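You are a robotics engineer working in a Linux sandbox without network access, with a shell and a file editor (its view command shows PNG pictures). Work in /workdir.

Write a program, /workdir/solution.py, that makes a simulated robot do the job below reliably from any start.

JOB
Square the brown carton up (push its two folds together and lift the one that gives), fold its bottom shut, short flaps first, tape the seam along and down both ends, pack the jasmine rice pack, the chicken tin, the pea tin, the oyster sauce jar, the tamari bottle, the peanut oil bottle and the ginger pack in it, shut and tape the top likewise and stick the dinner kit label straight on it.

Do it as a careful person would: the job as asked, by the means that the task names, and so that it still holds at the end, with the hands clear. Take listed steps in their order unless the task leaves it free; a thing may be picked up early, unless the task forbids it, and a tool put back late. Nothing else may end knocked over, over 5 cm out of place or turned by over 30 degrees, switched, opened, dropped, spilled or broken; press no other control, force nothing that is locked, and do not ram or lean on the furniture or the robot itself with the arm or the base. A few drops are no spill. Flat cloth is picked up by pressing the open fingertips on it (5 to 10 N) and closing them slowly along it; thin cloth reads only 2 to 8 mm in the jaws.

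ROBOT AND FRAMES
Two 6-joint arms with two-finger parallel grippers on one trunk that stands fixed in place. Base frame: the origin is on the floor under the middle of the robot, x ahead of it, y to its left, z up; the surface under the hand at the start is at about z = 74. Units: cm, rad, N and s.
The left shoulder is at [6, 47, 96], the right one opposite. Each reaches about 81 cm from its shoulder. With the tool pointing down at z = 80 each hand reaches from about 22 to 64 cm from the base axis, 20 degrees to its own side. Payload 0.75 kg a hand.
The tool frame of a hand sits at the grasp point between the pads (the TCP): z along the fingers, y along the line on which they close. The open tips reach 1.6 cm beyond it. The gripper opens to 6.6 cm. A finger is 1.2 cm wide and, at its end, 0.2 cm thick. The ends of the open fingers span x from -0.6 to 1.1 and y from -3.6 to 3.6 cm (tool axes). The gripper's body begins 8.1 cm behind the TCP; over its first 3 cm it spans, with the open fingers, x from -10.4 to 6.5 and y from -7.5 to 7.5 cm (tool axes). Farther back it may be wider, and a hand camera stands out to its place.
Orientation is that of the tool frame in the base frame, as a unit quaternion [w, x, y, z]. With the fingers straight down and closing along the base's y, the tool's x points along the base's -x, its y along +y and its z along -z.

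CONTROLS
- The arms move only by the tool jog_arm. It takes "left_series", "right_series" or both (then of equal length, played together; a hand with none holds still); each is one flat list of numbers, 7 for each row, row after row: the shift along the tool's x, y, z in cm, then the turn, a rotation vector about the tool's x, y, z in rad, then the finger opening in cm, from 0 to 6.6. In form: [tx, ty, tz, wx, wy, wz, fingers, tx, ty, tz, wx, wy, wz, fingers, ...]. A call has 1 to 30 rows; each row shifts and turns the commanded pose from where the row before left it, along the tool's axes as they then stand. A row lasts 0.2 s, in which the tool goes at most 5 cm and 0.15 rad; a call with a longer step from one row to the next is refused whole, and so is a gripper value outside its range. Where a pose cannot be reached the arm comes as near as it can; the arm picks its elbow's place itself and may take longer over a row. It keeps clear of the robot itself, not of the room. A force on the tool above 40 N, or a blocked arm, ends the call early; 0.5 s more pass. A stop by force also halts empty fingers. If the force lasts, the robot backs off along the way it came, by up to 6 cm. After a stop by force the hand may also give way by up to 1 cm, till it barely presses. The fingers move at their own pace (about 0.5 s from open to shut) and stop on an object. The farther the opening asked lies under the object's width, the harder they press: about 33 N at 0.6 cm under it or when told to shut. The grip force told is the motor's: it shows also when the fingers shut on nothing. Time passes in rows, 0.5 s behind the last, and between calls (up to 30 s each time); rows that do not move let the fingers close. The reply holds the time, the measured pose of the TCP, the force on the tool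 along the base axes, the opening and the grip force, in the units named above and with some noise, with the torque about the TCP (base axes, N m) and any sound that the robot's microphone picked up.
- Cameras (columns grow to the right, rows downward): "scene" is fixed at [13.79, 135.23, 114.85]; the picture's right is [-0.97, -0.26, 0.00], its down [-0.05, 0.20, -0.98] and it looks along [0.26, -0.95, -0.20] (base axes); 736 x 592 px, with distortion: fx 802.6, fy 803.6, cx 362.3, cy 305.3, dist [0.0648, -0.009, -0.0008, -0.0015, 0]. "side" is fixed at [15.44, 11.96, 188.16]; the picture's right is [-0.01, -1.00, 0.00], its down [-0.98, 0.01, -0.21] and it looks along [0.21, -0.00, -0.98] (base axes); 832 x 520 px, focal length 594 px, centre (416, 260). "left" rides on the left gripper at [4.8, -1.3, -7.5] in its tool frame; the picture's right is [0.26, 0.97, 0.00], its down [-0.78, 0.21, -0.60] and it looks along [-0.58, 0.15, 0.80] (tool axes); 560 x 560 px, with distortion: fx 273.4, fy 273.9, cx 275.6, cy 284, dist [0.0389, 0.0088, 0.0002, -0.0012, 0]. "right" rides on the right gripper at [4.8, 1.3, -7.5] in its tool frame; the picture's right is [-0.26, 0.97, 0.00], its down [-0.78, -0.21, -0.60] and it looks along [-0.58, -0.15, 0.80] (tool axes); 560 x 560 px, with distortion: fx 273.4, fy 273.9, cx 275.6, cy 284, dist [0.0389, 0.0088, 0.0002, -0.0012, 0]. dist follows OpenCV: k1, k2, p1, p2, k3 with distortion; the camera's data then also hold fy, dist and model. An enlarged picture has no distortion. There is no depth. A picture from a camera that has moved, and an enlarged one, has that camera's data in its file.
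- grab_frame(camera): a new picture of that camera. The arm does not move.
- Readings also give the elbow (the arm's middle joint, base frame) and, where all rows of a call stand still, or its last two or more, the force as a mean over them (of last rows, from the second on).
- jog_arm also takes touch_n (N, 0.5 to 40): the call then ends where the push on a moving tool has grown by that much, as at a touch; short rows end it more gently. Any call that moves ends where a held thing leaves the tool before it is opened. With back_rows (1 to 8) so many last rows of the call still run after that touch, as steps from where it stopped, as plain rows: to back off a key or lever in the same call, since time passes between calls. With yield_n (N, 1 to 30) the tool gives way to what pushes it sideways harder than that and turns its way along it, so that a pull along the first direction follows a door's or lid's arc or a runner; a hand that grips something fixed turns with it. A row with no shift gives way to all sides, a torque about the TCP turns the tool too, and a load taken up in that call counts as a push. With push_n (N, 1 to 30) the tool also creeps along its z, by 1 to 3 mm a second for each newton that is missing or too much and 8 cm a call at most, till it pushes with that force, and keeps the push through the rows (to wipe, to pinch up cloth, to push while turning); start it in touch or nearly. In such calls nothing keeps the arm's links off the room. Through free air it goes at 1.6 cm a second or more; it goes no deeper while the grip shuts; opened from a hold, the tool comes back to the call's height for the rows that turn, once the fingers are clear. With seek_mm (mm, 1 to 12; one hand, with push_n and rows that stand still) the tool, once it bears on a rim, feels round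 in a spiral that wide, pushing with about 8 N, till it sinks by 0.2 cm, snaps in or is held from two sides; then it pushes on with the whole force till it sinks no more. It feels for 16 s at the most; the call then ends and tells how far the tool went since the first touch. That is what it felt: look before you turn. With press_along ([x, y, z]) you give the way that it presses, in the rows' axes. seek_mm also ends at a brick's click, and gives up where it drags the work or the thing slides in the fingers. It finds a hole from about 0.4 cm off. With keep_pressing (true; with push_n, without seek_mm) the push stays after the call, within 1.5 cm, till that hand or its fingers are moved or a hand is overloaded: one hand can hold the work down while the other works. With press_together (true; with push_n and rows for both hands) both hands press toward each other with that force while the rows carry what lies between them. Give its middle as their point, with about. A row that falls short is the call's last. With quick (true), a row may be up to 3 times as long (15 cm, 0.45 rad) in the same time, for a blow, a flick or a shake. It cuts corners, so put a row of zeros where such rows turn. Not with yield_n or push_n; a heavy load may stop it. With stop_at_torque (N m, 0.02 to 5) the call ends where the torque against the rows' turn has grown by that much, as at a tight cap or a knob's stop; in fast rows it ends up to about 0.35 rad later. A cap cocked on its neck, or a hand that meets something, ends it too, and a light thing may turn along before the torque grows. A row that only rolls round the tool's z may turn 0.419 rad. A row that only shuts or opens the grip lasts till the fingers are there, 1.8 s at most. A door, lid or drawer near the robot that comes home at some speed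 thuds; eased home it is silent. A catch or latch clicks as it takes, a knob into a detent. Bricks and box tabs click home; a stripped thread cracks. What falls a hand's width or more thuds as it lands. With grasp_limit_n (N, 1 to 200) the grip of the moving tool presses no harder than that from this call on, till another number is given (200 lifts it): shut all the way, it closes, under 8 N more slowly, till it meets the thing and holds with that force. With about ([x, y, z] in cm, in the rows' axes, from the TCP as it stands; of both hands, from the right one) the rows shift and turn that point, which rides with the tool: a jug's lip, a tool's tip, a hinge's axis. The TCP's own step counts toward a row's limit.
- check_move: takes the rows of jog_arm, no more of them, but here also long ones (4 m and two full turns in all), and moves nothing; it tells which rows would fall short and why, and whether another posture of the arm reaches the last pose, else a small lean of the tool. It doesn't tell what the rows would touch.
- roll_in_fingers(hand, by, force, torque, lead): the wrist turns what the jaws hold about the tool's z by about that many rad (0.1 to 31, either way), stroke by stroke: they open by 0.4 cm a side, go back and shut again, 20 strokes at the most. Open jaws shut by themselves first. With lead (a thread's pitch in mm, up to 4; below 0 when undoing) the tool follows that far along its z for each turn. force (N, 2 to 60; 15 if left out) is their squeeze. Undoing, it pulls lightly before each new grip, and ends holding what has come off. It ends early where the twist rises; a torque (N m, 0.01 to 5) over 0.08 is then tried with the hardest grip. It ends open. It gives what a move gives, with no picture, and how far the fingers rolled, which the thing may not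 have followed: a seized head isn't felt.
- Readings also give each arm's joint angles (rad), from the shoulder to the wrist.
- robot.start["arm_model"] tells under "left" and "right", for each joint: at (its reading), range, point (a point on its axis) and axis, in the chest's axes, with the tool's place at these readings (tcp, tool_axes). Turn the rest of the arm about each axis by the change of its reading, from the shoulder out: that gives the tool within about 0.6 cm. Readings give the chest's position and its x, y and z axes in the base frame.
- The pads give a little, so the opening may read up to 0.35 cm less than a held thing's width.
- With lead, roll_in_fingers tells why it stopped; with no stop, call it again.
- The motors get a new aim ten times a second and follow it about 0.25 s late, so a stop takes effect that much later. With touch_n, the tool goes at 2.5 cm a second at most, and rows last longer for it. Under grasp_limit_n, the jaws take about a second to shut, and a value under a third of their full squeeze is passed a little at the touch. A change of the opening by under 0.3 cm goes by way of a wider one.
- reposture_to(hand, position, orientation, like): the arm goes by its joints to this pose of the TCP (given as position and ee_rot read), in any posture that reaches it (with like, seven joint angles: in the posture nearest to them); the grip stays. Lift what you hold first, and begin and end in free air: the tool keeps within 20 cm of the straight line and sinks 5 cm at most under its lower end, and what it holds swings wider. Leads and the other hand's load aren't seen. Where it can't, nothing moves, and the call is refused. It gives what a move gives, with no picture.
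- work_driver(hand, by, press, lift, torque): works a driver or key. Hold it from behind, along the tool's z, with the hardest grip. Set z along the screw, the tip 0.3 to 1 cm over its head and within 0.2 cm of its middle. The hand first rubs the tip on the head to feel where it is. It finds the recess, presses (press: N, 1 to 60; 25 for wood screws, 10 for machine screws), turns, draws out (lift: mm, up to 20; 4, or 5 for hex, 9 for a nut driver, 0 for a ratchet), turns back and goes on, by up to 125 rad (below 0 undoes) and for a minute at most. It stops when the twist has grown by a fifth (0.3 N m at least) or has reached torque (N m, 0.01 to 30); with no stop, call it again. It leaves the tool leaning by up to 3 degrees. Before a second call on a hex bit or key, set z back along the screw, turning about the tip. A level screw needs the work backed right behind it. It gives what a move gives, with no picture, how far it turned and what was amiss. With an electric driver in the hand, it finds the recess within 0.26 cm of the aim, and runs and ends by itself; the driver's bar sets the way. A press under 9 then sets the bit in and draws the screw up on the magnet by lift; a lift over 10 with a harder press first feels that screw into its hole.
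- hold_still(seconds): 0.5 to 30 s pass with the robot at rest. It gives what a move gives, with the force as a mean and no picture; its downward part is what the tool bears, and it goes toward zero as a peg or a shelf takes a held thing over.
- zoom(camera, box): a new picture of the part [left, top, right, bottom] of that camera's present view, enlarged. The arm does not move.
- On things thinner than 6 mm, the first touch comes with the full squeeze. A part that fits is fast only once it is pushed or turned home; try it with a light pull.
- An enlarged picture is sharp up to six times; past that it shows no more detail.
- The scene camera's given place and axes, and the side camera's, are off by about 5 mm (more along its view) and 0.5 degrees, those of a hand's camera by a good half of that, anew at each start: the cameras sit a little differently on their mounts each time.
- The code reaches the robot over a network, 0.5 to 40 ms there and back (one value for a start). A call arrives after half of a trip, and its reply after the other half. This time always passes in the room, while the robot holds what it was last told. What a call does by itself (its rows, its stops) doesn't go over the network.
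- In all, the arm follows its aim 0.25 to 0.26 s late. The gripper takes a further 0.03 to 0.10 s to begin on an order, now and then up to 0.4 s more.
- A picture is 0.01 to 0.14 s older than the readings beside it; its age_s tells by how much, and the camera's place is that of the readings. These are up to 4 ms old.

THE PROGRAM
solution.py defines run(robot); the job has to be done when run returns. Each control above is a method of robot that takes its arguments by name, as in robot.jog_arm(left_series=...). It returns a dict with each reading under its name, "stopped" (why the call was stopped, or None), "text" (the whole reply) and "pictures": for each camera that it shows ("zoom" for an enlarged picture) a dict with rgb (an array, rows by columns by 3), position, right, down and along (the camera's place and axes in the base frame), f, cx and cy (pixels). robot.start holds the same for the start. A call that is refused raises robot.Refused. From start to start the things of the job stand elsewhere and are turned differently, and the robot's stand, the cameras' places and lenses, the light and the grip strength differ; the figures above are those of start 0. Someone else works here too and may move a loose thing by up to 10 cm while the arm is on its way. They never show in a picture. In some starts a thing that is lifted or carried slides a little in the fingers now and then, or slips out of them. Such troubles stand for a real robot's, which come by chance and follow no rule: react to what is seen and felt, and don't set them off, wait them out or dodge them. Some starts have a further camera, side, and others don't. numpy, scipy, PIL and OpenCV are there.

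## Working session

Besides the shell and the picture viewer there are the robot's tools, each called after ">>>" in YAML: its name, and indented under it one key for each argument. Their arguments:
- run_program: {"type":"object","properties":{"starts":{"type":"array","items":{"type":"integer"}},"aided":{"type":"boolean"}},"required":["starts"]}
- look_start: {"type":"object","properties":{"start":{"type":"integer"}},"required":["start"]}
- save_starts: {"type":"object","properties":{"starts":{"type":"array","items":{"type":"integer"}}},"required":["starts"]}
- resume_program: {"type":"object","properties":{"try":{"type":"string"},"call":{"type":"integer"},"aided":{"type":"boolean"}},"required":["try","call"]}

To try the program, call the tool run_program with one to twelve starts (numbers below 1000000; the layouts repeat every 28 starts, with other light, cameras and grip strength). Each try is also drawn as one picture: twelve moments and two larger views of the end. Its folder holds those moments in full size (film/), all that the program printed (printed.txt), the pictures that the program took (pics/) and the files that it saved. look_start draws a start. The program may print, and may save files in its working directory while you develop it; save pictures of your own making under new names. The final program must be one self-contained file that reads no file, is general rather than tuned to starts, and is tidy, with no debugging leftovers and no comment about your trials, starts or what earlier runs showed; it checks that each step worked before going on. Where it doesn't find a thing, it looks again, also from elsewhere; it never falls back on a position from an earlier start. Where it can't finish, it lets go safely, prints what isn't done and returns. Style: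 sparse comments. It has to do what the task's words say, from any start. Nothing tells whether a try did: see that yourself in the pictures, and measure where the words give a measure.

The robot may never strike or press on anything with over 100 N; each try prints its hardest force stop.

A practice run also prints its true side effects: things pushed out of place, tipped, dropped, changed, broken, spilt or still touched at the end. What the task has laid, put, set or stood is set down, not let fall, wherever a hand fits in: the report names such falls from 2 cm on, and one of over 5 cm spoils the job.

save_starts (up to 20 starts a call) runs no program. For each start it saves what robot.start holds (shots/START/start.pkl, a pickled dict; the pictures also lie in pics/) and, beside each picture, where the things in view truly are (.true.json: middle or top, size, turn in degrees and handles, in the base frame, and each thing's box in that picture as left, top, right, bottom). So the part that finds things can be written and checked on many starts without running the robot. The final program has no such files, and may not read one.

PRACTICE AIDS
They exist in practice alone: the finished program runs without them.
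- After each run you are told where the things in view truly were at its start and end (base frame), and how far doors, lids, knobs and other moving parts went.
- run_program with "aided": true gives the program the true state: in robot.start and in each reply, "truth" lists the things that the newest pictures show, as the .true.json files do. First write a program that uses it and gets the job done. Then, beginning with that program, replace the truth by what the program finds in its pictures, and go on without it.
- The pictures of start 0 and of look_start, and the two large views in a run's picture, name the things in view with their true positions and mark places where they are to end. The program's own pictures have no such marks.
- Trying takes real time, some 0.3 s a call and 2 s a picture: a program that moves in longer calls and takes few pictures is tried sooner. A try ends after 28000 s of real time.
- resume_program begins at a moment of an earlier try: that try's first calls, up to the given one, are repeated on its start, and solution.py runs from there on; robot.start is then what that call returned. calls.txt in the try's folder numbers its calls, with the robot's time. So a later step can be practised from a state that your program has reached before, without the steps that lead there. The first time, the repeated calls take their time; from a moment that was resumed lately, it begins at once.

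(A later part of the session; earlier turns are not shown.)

```bash
cd /workdir; cat src/d_vision.py src/e_cell.py
```

```text
# ---- Pictures ----

MOUNT = {'left': pose((4.8, -1.3, -7.5), aim(vec(-0.577, 0.153, 0.802), vec(0.257, 0.966, 0))),
         'right': pose((4.8, 1.3, -7.5), aim(vec(-0.577, -0.153, 0.802), vec(-0.257, 0.966, 0)))}

# Ranges of hue, saturation and brightness, the last relative to the table's.
ANY = (-360, 360)
COLOURS = {'brown': ((22, 39), (0.25, 0.62), (0.25, 2.5)), 'amber': ((22, 34), (0.48, 1), (0.3, 2.5)),
           'yellow': ((36, 48), (0.45, 1), (0.3, 2.5)), 'rust': ((8, 18), (0.42, 1), (0.3, 2.5)),
           'red': ((-14, 7), (0.35, 1), (0.3, 2.5)), 'green': ((90, 150), (0.25, 1), (0.2, 2.5)),
           'blue': ((205, 232), (0.38, 1), (0.3, 2.5)), 'purple': ((260, 305), (0.25, 1), (0.25, 2.5)),
           'black': (ANY, (0, 0.35), (0.01, 0.38)), 'sauce': (ANY, (0, 0.7), (0.01, 0.42)),
           'metal': (ANY, (0, 0.22), (0.35, 9)), 'white': (ANY, (0, 0.18), (0.7, 9))}


def nudge(six):
    return pose(six[:3], rot(np.radians(six[3:])))


def match(hsv, colour):
    """How well each pixel fits a colour, from 0 to 1."""
    (h0, h1), (s0, s1), (v0, v1) = COLOURS[colour]
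    h, s, v = np.moveaxis(hsv, -1, 0)
    hue = ((h1 - h0) / 2 - np.abs(wrap(h - (h0 + h1) / 2, 360))) / 4
    light = np.minimum(np.log((v + 1e-3) / v0), np.log(v1 / (v + 1e-3))) / 0.4
    return np.clip(1 + np.minimum(np.minimum(hue, light), np.minimum(s - s0, s1 - s) / 0.1), 0, 1)


class Picture:
    def __init__(self, data, arm, hiding=()):
        self.rgb = np.ascontiguousarray(data['rgb'])
        self.focal, self.centre = vec(data['f'], data.get('fy') or data['f']), vec(data['cx'], data['cy'])
        self.dist = np.zeros(5) if data.get('dist') is None else vec(*data['dist'])
        self.arm, self.reading, self.hiding = arm, arm.reading, list(hiding)
        self.place = self.placed(arm.errors)
        self.clear = self.beside_fingers(arm.gap)
        pixels = self.rgb[::6, ::6][self.clear[::6, ::6] > 0].astype(np.float32) + 1
        plain = pixels[pixels.min(1) / pixels.max(1) >= min(0.78, np.quantile(pixels.min(1) / pixels.max(1), 0.9))]
        order = np.argsort(plain.sum(1))
        self.white = plain[order[len(order) // 2:len(order) * 9 // 10]].mean(0)

    def placed(self, errors):
        return chain(self.arm.side, self.reading + self.arm.offset(self.reading, errors))[0] @ MOUNT[self.arm.side] @ nudge(errors[12:])

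    def beside_fingers(self, gap):
        clear = np.zeros(self.rgb.shape[:2], np.uint8)
        clear[2:-2, 2:-2] = 1
        finger = [(x, gap / 2 + y, z) for xs, thick, z in (((-0.5, 1), 0.3, 1.7), ((-2.2, 2.2), 2.5, -3.9), ((-2.8, 2.8), 2.5, -7))
                  for x in xs for y in (0, thick)]
        for s in (-1, 1):
            outline = self.project(np.array(finger) * (1, s, 1), MOUNT[self.arm.side])
            cv2.fillConvexPoly(clear, cv2.convexHull(outline.astype(np.int32)), 0)
            cv2.polylines(clear, [cv2.convexHull(outline.astype(np.int32))], True, 0, int(self.focal[0] / 12))
        return clear

    def project(self, points, place=None):
        c = apply(inv(self.place if place is None else place), points)
        depth = np.maximum(c[..., 2], 1e-3)
        x, y = np.clip(c[..., 0] / depth, -9, 9), np.clip(c[..., 1] / depth, -9, 9)
        k1, k2, p1, p2, _ = self.dist
        r = np.minimum(x * x + y * y, 2.5)
        gain = 1 + k1 * r + k2 * r * r
        bent = [x * gain + 2 * p1 * x * y + p2 * (r + 2 * x * x), y * gain + p1 * (r + 2 * y * y) + 2 * p2 * x * y]
        return np.stack(bent, -1) * self.focal + self.centre

    def rays(self, pixels):
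        K = np.array([[self.focal[0], 0, self.centre[0]], [0, self.focal[1], self.centre[1]], [0, 0, 1]])
        flat = cv2.undistortPoints(np.array(pixels, float).reshape(-1, 1, 2), K, self.dist)[:, 0]
        return unit(np.column_stack([flat, np.ones(len(flat))]) @ self.place[:3, :3].T)

    def pick(self, image, pixels):
        u, v = np.moveaxis(np.clip(np.rint(pixels).astype(int), 0, np.array(image.shape[1::-1]) - 1), -1, 0)
        return image[v, u]

    def hsv(self, colours):
        colours = np.asarray(colours, np.float32) / self.white
        return cv2.cvtColor(colours.reshape(-1, 1, 3), cv2.COLOR_RGB2HSV).reshape(colours.shape)

    def shows(self, colour):
        return match(self.hsv(cv2.blur(self.rgb, (2, 2))[::2, ::2]), colour)

    def sees(self, points, parts=()):
        """Which points lie in the picture with nothing in front of them."""
        eye = self.place[:3, 3]
        depth = cast(self.hiding + list(parts), eye, unit(points - eye))[1]
        return (self.pick(self.clear, self.project(points)) > 0) & (depth > norm(points - eye) - 0.2)


class Outline:
    """The visible edges of some parts in a picture, and how edge-like the picture is across each."""

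    def __init__(self, picture, parts, reach):
        self.picture = picture
        eye = picture.place[:3, 3]
        edges = [part.edges(eye, 1.5 if part.colour == 'brown' else 0.7) for part in parts]
        self.owner = np.concatenate([np.full(len(points), k) for k, (points, _) in enumerate(edges)])
        self.local, ahead = (np.vstack(a) for a in zip(*edges))
        points = self.points(parts)
        pixels = picture.project(points)
        along = unit(picture.project(self.points(parts, 0.01 * ahead)) - pixels)
        normal = along[:, ::-1] * (1, -1)
        behind = [cast(parts, eye, picture.rays(pixels + s * normal)) for s in (-2.5, 2.5)]
        flip = behind[0][1] > behind[1][1]
        normal[flip] *= -1
        colours = np.array([part.colour for part in parts] + [''])
        inner, outer = (colours[np.where(flip, behind[1 - k][0], behind[k][0])] for k in (0, 1))
        crease = (inner == outer) & (np.abs(behind[0][1] - behind[1][1]) < 2)
        keep = picture.sees(points + 0.15 * unit(eye - points), parts) & (inner != '') & ~crease
        self.owner, self.local, self.pixels, self.normal = self.owner[keep], self.local[keep], pixels[keep], normal[keep]
        self.steps = np.arange(-reach - 3, reach + 3.1, 0.5)
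        self.peaks = self.edginess(along[keep], inner[keep], (inner != outer)[keep]) if keep.any() else np.zeros((0, len(self.steps)))

    def points(self, parts, offset=0):
        frames, halves = np.array([p.frame for p in parts])[self.owner], np.array([p.half for p in parts])[self.owner]
        return np.einsum('nij,nj->ni', frames[:, :3, :3], (self.local + offset) * halves) + frames[:, :3, 3]

    def moved(self, parts, place=None):
        return ((self.picture.project(self.points(parts), place) - self.pixels) * self.normal).sum(1)

    def edginess(self, along, inner, distinct):
        picture = self.picture
        grid = self.pixels[:, None] + self.steps[:, None] * self.normal[:, None]
        rgb = np.mean([cv2.remap(picture.rgb, (grid + t * along[:, None]).astype(np.float32), None, cv2.INTER_LINEAR)
                       for t in (-1.5, 0, 1.5)], 0)
        rgb = cv2.GaussianBlur(rgb, (7, 1), 1.4)
        before, after = np.roll(rgb, 5, 1), np.roll(rgb, -5, 1)
        slope = (np.roll(rgb, -2, 1) - np.roll(rgb, 2, 1)) / picture.white
        strength = norm(slope - 0.6 * slope.mean(-1, keepdims=True))
        peaks = (strength > np.roll(strength, 1, 1)) & (strength >= np.roll(strength, -1, 1))
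        peaks = peaks * np.tanh(strength / (0.01 + 0.04 * ((before + after) / picture.white).mean(-1))) ** 2
        for colour in set(inner):
            rows = inner == colour
            peaks[rows] *= match(picture.hsv(before[rows]), colour)
            peaks[rows] *= 1 - 0.7 * distinct[rows, None] * match(picture.hsv(after[rows]), colour)
        peaks[:, :5] = peaks[:, -5:] = 0
        return peaks * picture.pick(picture.clear, grid)


def fit(pictures, build, guess, spread, blurs=(8, 3, 1.2), placing=None):
    """Adjusts the values that build a shape until its edges lie on those in the pictures.

    Returns the values, the share of edge points that found an edge, and how many there were.
    """
    guess, spread = vec(*guess), vec(*spread)
    scaled = np.zeros(len(guess))
    for blur, finer in zip(blurs, blurs[1:] + blurs[-1:]):
        values = guess + scaled * spread
        if placing:
            for picture in pictures:
                picture.place = placing(picture, values)
        outlines = [Outline(picture, build(values), round(2.5 * blur)) for picture in pictures]
        peaks, steps = np.vstack([o.peaks for o in outlines]), outlines[0].steps
        slopes = []
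        for other in values + 0.01 * np.diag(spread):
            parts = build(other)
            slopes.append(np.concatenate([o.moved(parts, placing and placing(o.picture, other)) for o in outlines]))
        J, change = 100 * np.array(slopes).T, np.zeros(len(guess))
        for width in np.geomspace(blur, finer, 10):
            pull = peaks * np.exp(-0.5 * ((steps - (J @ change)[:, None]) / width) ** 2)
            total = pull.sum(1)
            weighted = J.T * total / (total + 0.3) / (2 * width) ** 2
            change = np.linalg.solve(weighted @ J + np.eye(len(guess)), weighted @ (pull @ steps / (total + 1e-9)) - scaled)
        scaled += change
    return guess + scaled * spread, np.minimum(2 * total, 1).sum() / (len(total) + 5), len(total)


def likeness(pictures, parts, frames, count=150):
    """For each frame, how far the parts' colours fill their outline there and not its surroundings."""
    rng = np.random.default_rng(0)
    share = np.array([np.sort(part.half + 0.5)[1:].prod() for part in parts])
    chosen = [parts[k] for k in rng.choice(len(parts), count, p=share / share.sum())]
    cloud = np.array([apply(part.frame, rng.uniform(-1, 1, 3) * (1.2 * part.half + 0.8)) for part in chosen])
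    frames = np.array(frames)
    points = (cloud @ frames[:, :3, :3].swapaxes(1, 2) + frames[:, None, :3, 3]).reshape(-1, 3)
    colours = np.array([part.colour for part in parts] + [''])
    sums = np.zeros((4, len(points)))
    for picture in pictures:
        pixels = picture.project(points)
        seen = np.flatnonzero(picture.pick(picture.clear, pixels))
        if len(seen):
            eyes = np.einsum('fi,fij->fj', picture.place[:3, 3] - frames[:, :3, 3], frames[:, :3, :3])[seen // count]
            expected = colours[cast(parts, eyes, unit(cloud[seen % count] - eyes))[0]]
            hsv = picture.hsv(picture.pick(picture.rgb, pixels[seen]))
            fits = {colour: match(hsv, colour) for colour in set(colours) - {'', 'metal', 'white'}}
            sums[:, seen] += [sum(fits[c] * (expected == c) for c in fits), sum(expected == c for c in fits),
                              np.max(list(fits.values()), 0) * (expected == ''), expected == '']
    good, inside, stray, outside = sums.reshape(4, -1, count).sum(2)
    return good / (inside + count / 10) - (stray + count / 30) / (outside + count / 10) * 0.7


def table_grid(step):
    return np.array([(x, y, TABLE) for x in np.arange(18, 84, step) for y in np.arange(-66, 66, step)])


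def colour_map(pictures, points, colours, width=1):
    """The share of pixels in any of the colours around each point, as a mean over the pictures."""
    total, count = 0, 0.2
    for picture in pictures:
        pixels = picture.project(points)
        seen = picture.pick(picture.clear, pixels)
        size = max(1, round(width * picture.focal[0] / 80))
        image = cv2.blur(np.max([picture.shows(colour) for colour in colours], 0), (size, size))
        total, count = total + seen * picture.pick(image, pixels / 2), count + seen
    return total / count


def best_views(pictures, point, count=5):
    """The nearest pictures that show a point and what lies around it."""
    around = point + 3 * np.vstack([np.eye(3), -np.eye(3)])
    rated = [(p.sees(around).mean() ** 2 / norm(p.place[:3, 3] - point), p) for p in pictures]
    return [p for _, p in sorted(rated, key=lambda r: -r[0])[:count]]


def refine(pictures, shape, frame, blurs=(6, 2.5, 1.2)):
    """Fits a shape that lies on the table near a frame; returns its frame and how well it fits."""
    values, support, _ = fit(pictures, lambda v: shape(frame @ spot(v[0], v[1], 0, v[2])), (0, 0, 0), (1.5, 1.5, 15), blurs)
    return frame @ spot(values[0], values[1], 0, values[2]), support


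def search(pictures, shape, yaws, allowed=lambda points: True):
    """Looks for a shape all over the table; returns its best frame and how well it fits."""
    parts = shape(np.eye(4))
    main = max(parts, key=lambda part: part.half.prod())
    size = main.half[:2].min()
    grid = table_grid(max(1, size / 4))
    colours = {part.colour for part in parts} - {'metal', 'white', 'sauce'}
    hint = np.prod([colour_map(pictures, grid + Z * main.frame[2, 3], [c], 2.5 * size) + 0.05 for c in colours], 0) * allowed(grid)
    cells = grid[np.argsort(-hint)[:min(300, 1200 // len(yaws))]]
    frames = [spot(*cell, yaw) @ pose(-main.frame[:3, 3] * (1, 1, 0)) for cell in cells for yaw in yaws]
    scores = likeness(pictures, parts, frames, 80)
    results = []
    while len(results) < 3:
        frame = frames[scores.argmax()]
        views = best_views(pictures, apply(frame, main.frame[:3, 3]))
        fitted, support = refine(views, shape, frame)
        results.append((fitted, support * likeness(views, parts, [fitted], 400)[0]))
        scores[[d < 3 and a < 0.4 for d, a in (apart(frame, other) for other in frames)]] = -9
    return max(results, key=lambda r: r[1])
# ---- Looking ----

# Likely sizes of the joints' offsets, of their give under weight and of the camera mount's errors.
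ERROR_SPREAD = [1, 1, 1, 2, 2, 4] + [1e-3, 0.1, 0.2, 0.5, 0.5, 1e-3] + [0.3] * 6
OVERVIEW = (((40, 36, 120), (62, 34)), ((24, 38, 116), (34, 36)), ((30, 20, 118), (42, 14)), ((42, 22, 114), (64, 14)))
FOUND = 0.1


def gaze(arm, eye, target, camera):
    return pose(eye, aim(target - eye, camera) @ rot(0.25 * Y)) @ pose(-MOUNT[arm.side][:3, 3])


def step_at(profile):
    """The index at which a profile rises from low to high."""
    return np.argmin(np.cumsum(profile - np.mean(np.quantile(profile, (0.03, 0.8)))))


class Cell(Hands):
    """The robot with what it knows of the table."""

    def __init__(self, robot):
        super().__init__(robot)
        *self.groceries, self.gun, self.feeder = self.things = [Thing(name) for name in SHAPES]
        self.carton, self.unseen = None, [block((20, -70, TABLE), (90, 70, 86))]
        self.front, self.edge = 18, 66
        self.bed = self.bottom_site = self.top_site = self.gun_rest = None

    def loose(self, *without):
        return [part for thing in self.things + [self.carton] if thing and thing not in without for part in thing.parts()]

    def obstacles(self, arm):
        return super().obstacles(arm) + OUTSKIRTS + self.unseen + self.loose(arm.held)

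    def picture(self, arm):
        self.wait(0.5)
        other = self.other(arm)
        data = self.robot.grab_frame(camera=arm.side)['pictures'][arm.side]
        return Picture(data, arm, arm_parts(other.side, other.q, other.gap))

    def viewpoints(self, arm, target, distances):
        for azimuth, tilt, roll, distance in itertools.product(range(0, 360, 30), (8, 25, 40, 55), range(10, 360, 45), distances):
            T = gaze(arm, target - distance * lean(tilt, heading(azimuth)), target, heading(roll))
            for q in postures(arm.side, T)[:1]:
                if ease(q) > 0.2 and q[4] > 0.35 and abs(q[3]) < 1.4 and abs(q[5]) < 2.2 and abs(q[0]) < 1.4:
                    yield q

    def look(self, arm, points, distances=(28, 36, 44), unlike=(), screen=()):
        """Takes a picture from where the points are well seen past a screen, and from a new side."""
        def merit(q):
            place = chain(arm.side, q)[0] @ MOUNT[arm.side]
            eye, (x, y, z) = place[:3, 3], apply(inv(place), points).T
            seen = (np.abs(x) < 0.9 * z) & (np.abs(y + 0.4 * z) < 0.5 * z) & (cast(hiding, eye, unit(points - eye))[1] > norm(points - eye))
            novelty = min([0.6] + [norm(unit(eye - target) - unit(p.place[:3, 3] - target)) for p in unlike])
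            return seen.mean() + novelty - 0.04 * np.abs(q - arm.q).sum() - 0.004 * norm(eye - target)

        target, obstacles = points.mean(0), self.obstacles(arm)
        hiding = self.other(arm).parts(self.other(arm).q) + list(screen)
        arm.grip = arm.grip if arm.held else OPEN
        for q in sorted(self.viewpoints(arm, target, distances), key=merit, reverse=True):
            if clearance(arm.parts(q), obstacles) > 3:
                arm.travel(q)
                return self.picture(arm)
        raise Trouble(f'the {arm.side} hand gets no view of {target.round()}')

    def overview(self, arm):
        pictures = []
        for eye, (x, y) in OVERVIEW:
            eye = vec(*eye) * (1, arm.sign, 1)
            arm.travel(arm.solve(gaze(arm, eye, vec(x, y * arm.sign, TABLE), SHOULDER[arm.side] - eye)))
            pictures.append(self.picture(arm))
        arm.park()
        return pictures

    def tour(self, arm, target):
        """Pictures of a place from postures that differ as much as they can."""
        obstacles = self.obstacles(arm)
        options = np.array([q for q in self.viewpoints(arm, target, (36, 46)) if clearance(arm.parts(q), obstacles) > 3])
        require(len(options), f'the {arm.side} hand gets no view of the carton')
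        chosen, pictures = [arm.q], []
        for _ in range(7):
            chosen.append(options[np.min([norm((options - q) * (2, 1.5, 1.5, 1, 1, 0.7)) for q in chosen], 0).argmax()])
        for q in sorted(chosen[1:], key=lambda q: q[5]):
            arm.travel(q)
            pictures.append(self.picture(arm))
        arm.park()
        return pictures

    def calibrate(self):
        """Finds the flat carton, and the arms' errors from the way it looks from many postures."""
        def errors(arm, values):
            return values[:18] if arm is self.left else values[18:36]

        pictures = self.overview(self.left) + self.overview(self.right)
        bed, _ = search(pictures, lambda T: [Part(T, (-13.5, -27, 0), (13.5, 11, 1), 'brown')], range(-55, 56, 10))
        for arm in self.arms:
            pictures += self.tour(arm, apply(bed, (0, -8, 0)))
        values, support, _ = fit(pictures, lambda v: Carton.lying(*v[36:]).parts(), [0] * 36 + [*bed[:2, 3], bearing(bed[:3, 0])],
                                 2 * ERROR_SPREAD + [3, 3, 5], (16, 8, 4, 2, 1.2), lambda p, v: p.placed(errors(p.arm, v)))
        require(support > 0.6, 'the flat carton is not clearly seen')
        self.carton = Carton.lying(*values[36:])
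        for arm in self.arms:
            arm.q = arm.q - arm.offset(arm.q) + arm.offset(arm.q, errors(arm, values))
            arm.errors = errors(arm, values)
        for picture in pictures:
            picture.place = picture.placed(picture.arm.errors)
        return pictures

    def find_edges(self, pictures):
        xs, ys = np.arange(17, 45, 0.5), np.arange(70, 15, -0.5)
        rows = np.array([[(x, y, TABLE) for y in range(-44, 30, 2)] for x in xs])
        columns = np.array([[(x, y, TABLE) for x in range(33, 70)] for y in ys])
        self.front, self.edge = (line[step_at(np.quantile(colour_map(pictures, grid, ['white'], 0), 0.7, 1))]
                                 for line, grid in ((xs, rows), (ys, columns)))

    def locate(self, thing, pictures):
        def allowed(points):
            return (points[:, 0] > self.front) & (points[:, 1] < self.edge + 1)

        frame, quality = search(pictures, thing.shape, thing.yaws, allowed)
        if quality > FOUND:
            thing.frame = frame
        return quality > FOUND

    def find(self, thing, arms, pictures=()):
        """Looks for a thing where it last was, then all over the table."""
        pictures = list(pictures)
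        places = [vec(x, y, TABLE + 3) for y in (48, 25, 0, -25, -45) for x in (62, 38)][::1 if thing in self.groceries else -1]
        for place in ([] if thing.frame is None else 2 * [thing.frame[:3, 3] + 3 * Z]) + 2 * places:
            arm = min(arms, key=lambda arm: norm(SHOULDER[arm.side] - place))
            if norm(SHOULDER[arm.side] - place) < 85:
                around = place + [9 * heading(a) for a in range(0, 360, 60)]
                pictures.append(self.look(arm, around, unlike=pictures, screen=self.carton.parts()))
                if len(pictures) > 1 and self.locate(thing, pictures):
                    return
        raise Trouble(f'the {thing.name} is not to be seen')

    def sight(self, thing, arm):
        """Checks a thing's place from where the hand is; returns how far off it was."""
        before = thing.frame
        frame, support = refine([self.picture(arm)], thing.shape, before, (12, 5, 2))
        if support < 0.45:
            self.find(thing, [arm])
            return np.inf
        thing.frame = frame
        return np.dot(apart(before, frame), (1, 0 if thing.round else 5))

    def measure(self, arm, corner=2, flaps=6):
        """Measures the carton anew, given how far its corners and upper flaps may have turned."""
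        def changed(v):
            if abs(carton.frame[2, 2]) < 0.5:
                return Carton.lying(*carton.bed[:2, 3] + v[:2], carton.yaw - 90 + v[2], carton.corner + v[3])
            return Carton(shift(*v[:2], 0) @ carton.frame @ turn(Z, v[2]), carton.corner + v[3], carton.upper + v[4:], carton.lower)

        carton, pictures, guess = self.carton, [], np.zeros(8)
        for _ in range(3):
            points = np.array([part.frame[:3, 3] for part in changed(guess).parts()])
            pictures.append(self.look(arm, points.mean(0) + 1.4 * (points - points.mean(0)), (34, 42, 50), pictures))
            if len(pictures) > 1:
                shifts = [vec(x, y, a, *guess[3:]) for x in range(-12, 13, 2) for y in range(-12, 13, 2) for a in range(-30, 31, 10)]
                parts = [part.moved(inv(carton.frame)) for part in carton.parts()]
                guess = shifts[likeness(pictures, parts, [changed(v).frame for v in shifts], 300).argmax()]
            values, support, _ = fit(pictures, lambda v: changed(v).parts(), guess, [2, 2, 6, corner] + 4 * [flaps], (14, 7, 3, 1.5))
            if support > 0.5:
                carton.become(changed(values))
                return
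        raise Trouble('the carton does not look as it should')


def survey(cell):
    for arm in cell.arms:
        arm.park()
    pictures = cell.calibrate()
    cell.find_edges(pictures)
    for thing in cell.things:
        if not cell.locate(thing, pictures):
            cell.find(thing, cell.arms, pictures)
    cell.unseen = []
```

```bash
cd /workdir; cat src/f_groceries.py src/g_carton.py
```

```text
# ---- Groceries ----

SLOTS = ((-7, -2.1, 0), (6.3, 3.1, 0), (7, -3.4, 0), (1.6, -0.6, 0), (-7.3, 3.8, 0), (-0.9, -5, 0), (-1.3, 4.6, 90))


def slot(cell, thing, carton):
    x, y, yaw = SLOTS[cell.groceries.index(thing)]
    return carton.frame @ spot(x, y, -5.1, yaw)


def holds(arm, thing, frame, obstacles, slack=2, rise=5):
    """For each tilt and width of grip, the room that it leaves round a thing and the best tool pose."""
    best = {}
    for tilt, azimuth in itertools.product(range(0, 41, 8), range(0, 360, 10 if thing.round else 90)):
        T = frame @ turn(Z, azimuth) @ tip((0.8 * sin(tilt), 0, thing.height - 1.9), lean(tilt, X), -X)
        width = thing.head[1 - azimuth // 90 % 2]
        spare = 59.7 - max(stretch(arm.side, shift(0, 0, z) @ T) for z in (0, rise))
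        for q in postures(arm.side, T)[:1] if spare > 0 else []:
            gap = clearance(hand_parts(T, min(OPEN, width + slack)), obstacles + FURNITURE) + 0.5
            room = min(2, spare, gap, 10 * ease(q), 10 * q[4] - 2, 1.5 * (OPEN - width)) - tilt / 200 - abs(q[5]) / 20
            if room > best.get((tilt, width), [-1])[0]:
                best[tilt, width] = room, T
    return best


def common(here, there):
    """The room, the width and the two tool poses of the best grip that suits two places."""
    options = [(min(here[key][0], there[key][0]), key[1], here[key][1], there[key][1]) for key in here if key in there]
    return max(options, key=lambda option: option[0], default=(-1, None, None, None))


def pick(cell, arm, thing, there):
    """Takes a grocery up in a grip that suits its destination; returns the tool pose for that."""
    for _ in range(5):
        room, width, T, end = common(holds(arm, thing, thing.frame, cell.loose(thing)), there)
        require(room > -0.3, f'the {thing.name} cannot be grasped')
        grasp, hover = inv(thing.frame) @ T, shift(0, 0, 2) @ T @ shift(0, 0, -7)
        arm.grip = OPEN
        arm.reach(arm.within_reach(hover), shift(0, 0, 3) @ T, T)
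        if cell.sight(thing, arm) < 1.5:
            arm.move(shift(0, 0, 5) @ thing.frame @ grasp, shift(0, 0, 3) @ thing.frame @ grasp, speed=12)
            if cell.sight(thing, arm) < 1:
                arm.grip = min(OPEN, width + 2)
                arm.correct()
                arm.move(shift(0, 0, 2.4) @ thing.frame @ grasp, thing.frame @ grasp, speed=5)
                arm.clasp(width, thing.name)
                arm.carry(thing, 1.2)
                end = end @ pose(arm.lag @ arm.goal[:3, :3] * (1, 0, 1))
                arm.slide(0, 0, 5, speed=10)
                return end
    raise Trouble(f'the {thing.name} does not stay in its place')


def place(arm, T, rise):
    arm.reach(shift(0, 0, rise) @ T, T)
    arm.slide(0, 0, -2, speed=8)
    arm.correct()
    arm.move(shift(0, 0, 0.15) @ T, speed=7)
    arm.carry()
    arm.fingers(arm.gap + 0.9)
    arm.slide(0, 0, rise, speed=10)


def slot_holds(cell, thing, carton):
    earlier = cell.groceries[:cell.groceries.index(thing)]
    inside = [part for other in earlier for part in other.shape(slot(cell, other, carton))]
    options = holds(cell.left, thing, slot(cell, thing, carton), carton.parts() + inside, 0.7, 13)
    most = common(options, options)[0]
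    return {key: (room + max(0, 1.1 - most), T) for key, (room, T) in options.items() if room > min(0.5, most - 0.35)}


def free_spots(cell, thing, avoid):
    """Places on the table for a grocery, the roomiest first."""
    others, rated = cell.loose(thing, cell.carton), []
    for x, y in itertools.product(np.arange(cell.front + 4.5, 61.5, 2), np.arange(min(cell.edge - 4, 54), -15, -2)):
        body = [drum(shift(x, y, TABLE), 3, 0, 9, None)]
        gap = min(clearance(body, others), 2 * clearance(body, avoid) + 1)
        if gap > 1:
            rated.append((min(gap, 4) - norm(vec(x, y) - (36, 50)) / 30, x, y))
    return [shift(x, y, TABLE) for _, x, y in sorted(rated, reverse=True)]


def set_aside(cell, arm, thing, avoid, onward):
    """Stands a grocery on a free spot from which the left hand can take it on; False if there is none."""
    obstacles = cell.loose(thing)
    here = holds(arm, thing, thing.frame, obstacles)
    spots = free_spots(cell, thing, avoid)
    for need in (0.8, 0):
        for frame in spots if common(here, here)[0] > need else []:
            outward = [bearing(frame[:3, 3] - SHOULDER[side]) for side in ('left', arm.side)]
            for yaw in [0] if thing.round else [outward[0], np.mean(outward), outward[1]]:
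                there = holds(arm, thing, frame @ turn(Z, yaw), obstacles)
                later = there if arm is cell.left else holds(cell.left, thing, frame @ turn(Z, yaw), obstacles)
                if min(common(here, there)[0], common(later, onward or later)[0]) > need:
                    cell.other(arm).park()
                    place(arm, pick(cell, arm, thing, there), 5)
                    return True
    return False


def make_handy(cell, thing, carton, avoid):
    """Moves a grocery that is in the way or cannot be packed from where it stands; False while that is still so."""
    onward = slot_holds(cell, thing, carton)
    if clearance(thing.parts(), avoid) > 0 and common(holds(cell.left, thing, thing.frame, cell.loose(thing)), onward)[0] > 0.45:
        return True
    return set_aside(cell, cell.left, thing, avoid, onward)


def hand_over(cell, thing):
    here = holds(cell.left, thing, thing.frame, [])
    return common(here, here)[0] <= 0 and set_aside(cell, cell.right, thing, cell.carton.parts(), None)


def pack(cell, thing):
    cell.right.park()
    cell.measure(cell.left, 1, 8)
    if not make_handy(cell, thing, cell.carton, cell.carton.parts()):
        hand_over(cell, thing)
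        raise Trouble(f'the {thing.name} stands out of reach')
    place(cell.left, pick(cell, cell.left, thing, slot_holds(cell, thing, cell.carton)), 13)
# ---- The carton ----

INVERTED, UPRIGHT = TABLE + 13.6, TABLE + 5.8
SPREAD = -69


def on_flap(carton, k, angle, point, along, camera):
    """The tool pose with the tips at a point of a flap; the directions are the carton's."""
    R = carton.frame[:3, :3]
    return tip(apply(carton.flap(k, angle), point), R @ along, R @ camera)


def on_bed(bed, s, height):
    point = apply(bed, (np.clip(40 - bed[0, 3], -4, 2), 14.5 * s - 7.5, height))
    outward = (point - SHOULDER[SIDES[s < 0]]) * (1, 1, 0)
    return tip(point, lean(np.clip(2 * norm(outward) - 102, 10, 40), outward), -outward)


def on_fold(bed, s, angle, press, height=None):
    """Closed tips pressing into the left or right fold of a lying carton that is open by an angle."""
    tilt = np.interp(angle, (35, 50, 65, 90), (20, 22, 26, 35) if s > 0 else (20, 22, 26, 30))
    y, z = (11, 1.1 * sin(tilt)) if s > 0 else (-11 - 16 * cos(angle), 0.2 + 16 * sin(angle))
    return bed @ pose((0, y - s * press, z if height is None else height), aim(lean(tilt, -s * Y), -s * Y)) @ shift(-0.8, 0, -1.6)


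def pinch(carton, k):
    return carton.flap(k, carton.upper[k]) @ tip((0, -2, 6.05), lean(45, Y), Y if k == FAR else -Y)


def sheared(cell, corner):
    """The inverted carton on the spot where its corners are bent."""
    far = spot(48, np.clip(0.4 * cell.bed[1, 3] - 5, -7, 0.5) + (90 - corner) / 9, INVERTED + 0.5, 0)
    return Carton(far @ inv(Carton(np.eye(4), corner).wall(FAR)), corner)


def clamp(frame, s, camera, slope, gap):
    """Open tips against a long wall, toward the upper flaps' side by a slope."""
    return frame @ tip((0, s * (8.35 + gap + 0.55 * abs(sin(slope))), -3), vec(0, -s * cos(slope), -sin(slope)), camera * Z)


def choose_sites(cell):
    tools = cell.gun.parts() + cell.feeder.parts()

    def first_free(frames, parts):
        return max(frames, key=lambda frame: min(2, clearance(parts(frame), tools)))

    cell.bed = first_free([spot(46, y, TABLE, 0) for y in range(-8, 19)], lambda bed: Carton.lying(*bed[:2, 3], 0).parts()
                          + hand_parts(on_fold(bed, -1, 0, -3), 0))
    tools += hand_parts(cell.gun.frame @ GUN_GRASP, 4.5)
    x = np.clip(cell.front + 9, 39, 40)
    cell.bottom_site = first_free([spot(x + 0.5, y - 0.5, INVERTED, -25) for y in range(-6, 0)], lambda frame: Carton(frame).parts())
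    cell.top_site = spot(x, -1, UPRIGHT, -25)


def workroom(cell):
    """What the carton and the left hand will sweep."""
    beds = [blend(cell.carton.bed, cell.bed, t) for t in np.linspace(0, 1, 5)]
    frames = [blend(sheared(cell, 90).frame, cell.bottom_site, t) for t in (0.5, 1)]
    parts = [Part(bed, (-15, -28.5, 0), (15, 12.5, 9)) for bed in beds] + [Part(T, (-13, -10, -14), (13, 10, 0)) for T in frames]
    parts += [Part(cell.top_site, (-x, -y, -6), (x, y, 6)) for x, y in ((20, 9), (12, 17))]
    parts += [part for corner in range(40, 141, 20) for part in sheared(cell, corner).parts()]
    hands = [on_bed(bed, 1, 0) for bed in beds] + [on_fold(cell.bed, 1, angle, press) for angle, press in ((0, -2.7), (0, 2), (90, 0))]
    hands += [clamp(cell.top_site @ turn(Y, 180), 1, camera, -42, gap) for camera in (-1, 1) for gap in (-1, 4)]
    return parts + [part for T in hands for part in hand_parts(T, 0)]


def make_room(cell):
    choose_sites(cell)
    avoid = [Part(part.frame, -part.half - 1, part.half + 1) for part in workroom(cell)]
    carton, waiting = Carton(cell.top_site, 90, [SPREAD] * 4, 90), cell.groceries
    for _ in range(6):
        left = [thing for thing in waiting if not make_handy(cell, thing, carton, avoid)]
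        if len(left) == len(waiting) and not any(hand_over(cell, thing) for thing in left):
            break
        waiting = left
    require(all(clearance(thing.parts(), avoid) > -1.5 for thing in waiting), 'there is no room for the carton')


def slide_to_bed(cell):
    for _ in range(4):
        cell.measure(cell.right, 0.5)
        start = cell.carton.bed
        if np.dot(apart(start, cell.bed), (1, 20)) < 2:
            return
        for arm in cell.arms:
            arm.grip = 0
            arm.reach(on_bed(start, arm.sign, 4), on_bed(cell.bed, arm.sign, 0))
        cell.both(lambda s: [on_bed(start, s, 0.4)], 5)
        heights = {arm.sign: arm.lag[2] - 0.15 for arm in cell.arms}
        cell.both(lambda s: [on_bed(blend(start, cell.bed, t), s, heights[s]) for t in np.linspace(0, 1, 6)], 7)
        cell.both(lambda s: [on_bed(cell.bed, s, 6)])
        cell.carton.become(Carton.lying(*cell.bed[:2, 3], 0))
        cell.left.park()
    raise Trouble('the flat carton does not slide')


def open_up(cell):
    """Pushes the two folds together and lifts the one that gives."""
    def arc(*angles):
        return lambda s: [on_fold(beds[s], s, a, np.interp(a, (12, 20, 35, 90), (2.5, 1.5, 1, 0.3))) for a in angles]

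    bed = cell.carton.bed
    for arm in cell.arms:
        arm.grip = 0
        arm.reach(on_fold(bed, arm.sign, 2, -2, 5), on_fold(bed, arm.sign, 2, 0), on_fold(bed, arm.sign, 90, 0))
    cell.both(lambda s: [on_fold(bed, s, 2, -1.5, -0.1)], 5)
    beds = {arm.sign: shift(0, 0, arm.lag[2] - 0.48) @ bed for arm in cell.arms}
    cell.both(lambda s: [on_fold(beds[s], s, 2, -0.8)], 3)
    cell.both(arc(2, 5, 8, 12), 2)
    cell.both(arc(20, 35, 50), 4)
    gave = (cell.left.lag - cell.right.lag) @ bed[:3, 1] < 3.3
    if gave:
        cell.both(arc(65, 80, 90), 4)
        cell.right.move(*[on_fold(bed, -1, 90, press, height) for press, height in ((-3, 16), (-11, 18), (-19, 22))])
        cell.carton.become(Carton.lying(*bed[:2, 3], bearing(bed[:3, 0]), 34))
    else:
        cell.both(arc(35, 20, 12, 2), 5)
        cell.right.move(on_fold(bed, -1, 2, -2), on_fold(bed, -1, 2, -2, 8), speed=6)
    cell.left.move(on_fold(beds[1], 1, 0, -2.7, 0.6), speed=4)
    cell.left.slide(0, 0, 12)
    cell.left.park()
    cell.measure(cell.right, 8)
    require(cell.carton.corner > 20, 'the carton did not open')


def stand_up(cell):
    """Takes the carton by a short bottom flap and stands it on its top flaps."""
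    carton, arm = cell.carton, cell.right
    T, end = pinch(carton, FAR), sheared(cell, 46)
    way = [shift(0, 0, 5) @ T @ shift(-2, 0, -6.3), T @ shift(-2, 0, -6.3), T]
    arm.grip = 4.5
    arm.reach(*way, shift(0, 0, 14) @ T)
    arm.move(*way, speed=8)
    arm.clasp(BOARD, 'flap')
    arm.carry(carton)
    arm.slide(0, 0, 14)
    arm.reach(shift(0, 0, 5) @ pinch(end, FAR), pinch(end, FAR), pinch(Carton(cell.bottom_site), FAR))
    arm.move(pinch(end, FAR), speed=6)
    arm.carry()
    carton.become(end)
    cell.measure(cell.left, 8)


def square(cell):
    """Bends the corners past square, so that they stay square, and carries the carton to where it is closed."""
    def bring(*cartons, speed=12):
        cell.both(lambda s: [pinch(carton, 1 + s) for carton in cartons], speed)

    arm, T = cell.left, pinch(cell.carton, NEAR)
    arm.grip = 4.5
    arm.reach(T @ shift(0, 0, -7), T, *[pinch(sheared(cell, a), NEAR) for a in (90, 150)], pinch(Carton(cell.bottom_site), NEAR))
    arm.move(T, speed=8)
    arm.clasp(BOARD, 'flap')
    bring(*[sheared(cell, a) for a in np.linspace(cell.carton.corner, 152, 14)])
    cell.wait(2)
    bring(*[sheared(cell, a) for a in np.linspace(152, 90, 9)])
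    bring(*[Carton(blend(sheared(cell, 90).frame, shift(0, 0, 0.5) @ cell.bottom_site, t)) for t in np.linspace(0, 1, 6)], speed=8)
    cell.carton.become(Carton(cell.bottom_site))
    bring(cell.carton, speed=4)
    arm.fingers(4.5)
    arm.back(7)
    cell.measure(arm, 5)
    require(abs(cell.carton.corner - 90) < 5, 'the carton is not square')


def fold_short_flap(cell, arm):
    """Bends a short flap far into the carton, so that it stays level."""
    def pushing(*steps):
        return [crease @ tip((-inward, 3, z), lean(tilt, Y), -Y) for inward, z, tilt in steps]

    crease = cell.carton.flap(1 + arm.sign, 0)
    way = pushing((-2, 10, 40), (-2, 6.5, 35), (1, 6.5, 35), (4, 4, 30), (4.5, 0, 25), (3.5, -3.3, 20), (2.2, -3.8, 20))
    arm.grip = 0
    arm.reach(*way)
    arm.move(*way, speed=7)
    cell.wait(10)
    arm.move(*pushing((4, -2, 20), (5, 4, 30), (5, 10, 40)), speed=10)
    cell.carton.upper[1 + arm.sign] = 88


def hold_seam(cell):
    """The left hand leaves its long flap and comes down on both; then the right hand is free."""
    top, arm = cell.carton.top, cell.left
    way = [top @ tip((-6, y, z), lean(40, X - Y), Y - X) for y, z in ((4, 9.5), (2.5, 7.5), (1.5, 3.5), (0, -0.5))]
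    arm.move(shift(0, 0, 3) @ arm.goal, shift(1, 5, 10) @ arm.goal)
    cell.carton.upper[:] = 90, 50, 90, 90
    arm.grip = OPEN
    arm.reach(*way)
    arm.move(*way, speed=8)
    cell.carton.upper[:] = 90
    cell.right.move(shift(0, 0, 3) @ cell.right.goal, shift(-2, -10, 8) @ cell.right.goal)


def shut_bottom(cell):
    def folding(s, angle, off=0.5, x=0):
        return on_flap(carton, 2 - s, angle, (off, -s * x, 6 - angle / 90), lean(46 - angle / 15, -s * Y), -s * Y)

    carton, left, right = cell.carton, cell.left, cell.right
    fold_short_flap(cell, left)
    T = on_flap(carton, LEFT, carton.upper[LEFT], (0, 5, 6.4), lean(20, X), X)
    left.grip = 4.5
    left.reach(T @ shift(0, 0, -4), T)
    left.move(T, speed=8)
    left.clasp(BOARD, 'flap')
    right.fingers(4)
    right.back(6)
    fold_short_flap(cell, right)
    left.fingers(4)
    left.back(4)
    left.park()
    cell.measure(right, 2, 10)
    require(min(carton.upper[::2]) > 60, 'a short flap stands up again')
    for arm in cell.arms:
        arm.grip = OPEN
        arm.reach(shift(0, 0, 1) @ folding(arm.sign, 0, 4), folding(arm.sign, 0), folding(arm.sign, 91))
    cell.both(lambda s: [folding(s, 0, 2.5)])
    cell.both(lambda s: [folding(s, angle) for angle in range(0, 92, 13)], 6)
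    right.move(folding(-1, 91, x=5), speed=6)
    hold_seam(cell)


def turn_over(cell):
    def way(s, camera, direction):
        begin = [shift(0, 0, z) @ clamp(start, s, camera, slope, gap) for z, slope, gap in ((6, 42, 4), (0, 42, 2), (0, 42, -1), (9, 35, -1))]
        end = [shift(0, 0, z) @ clamp(cell.top_site @ turn(Y, 180), s, camera, -slope, gap)
               for z, slope, gap in ((11, 35, -1), (0, 42, -1), (0, 42, 2.5), (8, 42, 5))]
        return begin + [clamp(spot(41, -1, 97, -5) @ turn(Y, direction * a), s, camera, 0, -1) for a in range(0, 181, 20)] + end

    def best(arm, direction):
        return max(((arm.entry(w)[0], w) for w in (way(arm.sign, camera, direction) for camera in (1, -1))), key=lambda r: r[0])

    start = cell.carton.frame
    plan = max(({arm: best(arm, direction) for arm in cell.arms} for direction in (1, -1)), key=lambda p: min(r[0] for r in p.values()))
    for arm in cell.arms:
        arm.grip = OPEN
        arm.reach(*plan[arm][1])
    for first, last, speed in ((1, 2, 18), (2, 3, 4), (3, 4, 8), (4, 15, 18), (15, 16, 6), (16, 17, 5), (17, 18, 18)):
        cell.move({arm: plan[arm][1][first:last] for arm in cell.arms}, speed)
    cell.carton.become(Carton(cell.top_site, 180 - cell.carton.corner, lower=90))
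    cell.right.park()
    cell.measure(cell.left)


def spread_flaps(cell):
    """Bends the top flaps outward, out of the hand's way."""
    def long(s, angle, off):
        return on_flap(carton, 2 - s, angle, (off, 0, 6), lean(20 + angle / 20, 0.6 * X - s * Y), -X)

    def short(s, angle, off):
        return on_flap(carton, 1 + s, angle, (off, 0, 6), lean(20, 0.3 * X - s * Y), -X)

    carton = cell.carton
    for arm in cell.arms:
        arm.grip = 0
        arm.reach(shift(0, 0, 5) @ long(arm.sign, 0, -2), long(arm.sign, -120, 0), short(arm.sign, -120, 0))
    for inside in (long, short):
        cell.both(lambda s: [inside(s, 0, -2)] + [inside(s, -a, -0.6) for a in range(0, 121, 15)], 8)
        cell.wait(8)
        cell.both(lambda s: [inside(s, -a, -1.5) for a in (90, 60, 30, 0)], 10)
    carton.upper[:] = SPREAD


def shut_top(cell):
    def short(s, angle, off, r, side=0):
        toward = -s * Y + s * X * np.interp(angle, (0, 50, 75), (0.45, 0.3, 0))
        return on_flap(carton, 1 + s, angle, (off, side, r), lean(np.interp(angle, (-50, 25), (42, 32)), toward), toward)

    def wedge(x, z):
        return carton.top @ tip((x, 4, z), lean(35, -Y), -Y)

    def fold_long(arm):
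        way = [on_flap(carton, 2 - arm.sign, angle, (off, 3, r), lean(tilt, -arm.sign * Y), -arm.sign * Y) for angle, off, r, tilt in (
            (-70, 2, 10, 55), (-70, 1.8, 7.5, 55), (-50, 1.3, 6.7, 55), (-25, 0.8, 6, 50), (0, 0.5, 6, 45), (25, 0.5, 6, 40),
            (50, 0.5, 6, 40), (75, 0.3, 5.5, 40), (90, -0.4, 5, 40))]
        arm.grip = 0
        arm.reach(shift(0, 0, 6) @ way[0], *way)
        arm.move(*way, speed=8)
        carton.upper[2 - arm.sign] = 90

    carton, left, right = cell.carton, cell.left, cell.right
    cell.measure(left, 1, 8)
    lift = ((-70, 1.8, 9.5), (-70, 1.6, 7.8), (-50, 1.5, 7.3), (-25, 1.1, 6.7), (0, 0.7, 6.3), (25, 0.6, 6), (50, 0.5, 6), (75, 0.3, 6), (92, 0.2, 6))
    for arm in cell.arms:
        arm.grip = 0
        arm.reach(shift(0, 0, 2) @ short(arm.sign, *lift[0]), *[short(arm.sign, *step) for step in lift])
    cell.both(lambda s: [short(s, *step) for step in lift], 8)
    # The open left hand then keeps both short flaps down, a finger on each.
    left.move(wedge(-8, 8))
    left.fingers(OPEN)
    cell.move({left: [wedge(*xz) for xz in ((-7.5, 6.5), (-4, 5.5), (-1.5, 2.5), (-0.8, 1.2), (0, 0.3), (0, -1.6))],
               right: [short(-1, 100, 0.2, 5.5, -4)]}, 6)
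    right.move(short(-1, 90, 6, 6, -6), short(-1, 90, 9, 6, -16))
    carton.upper[::2] = 95
    fold_long(right)
    left.move(wedge(0, 7))
    fold_long(left)
    hold_seam(cell)
```

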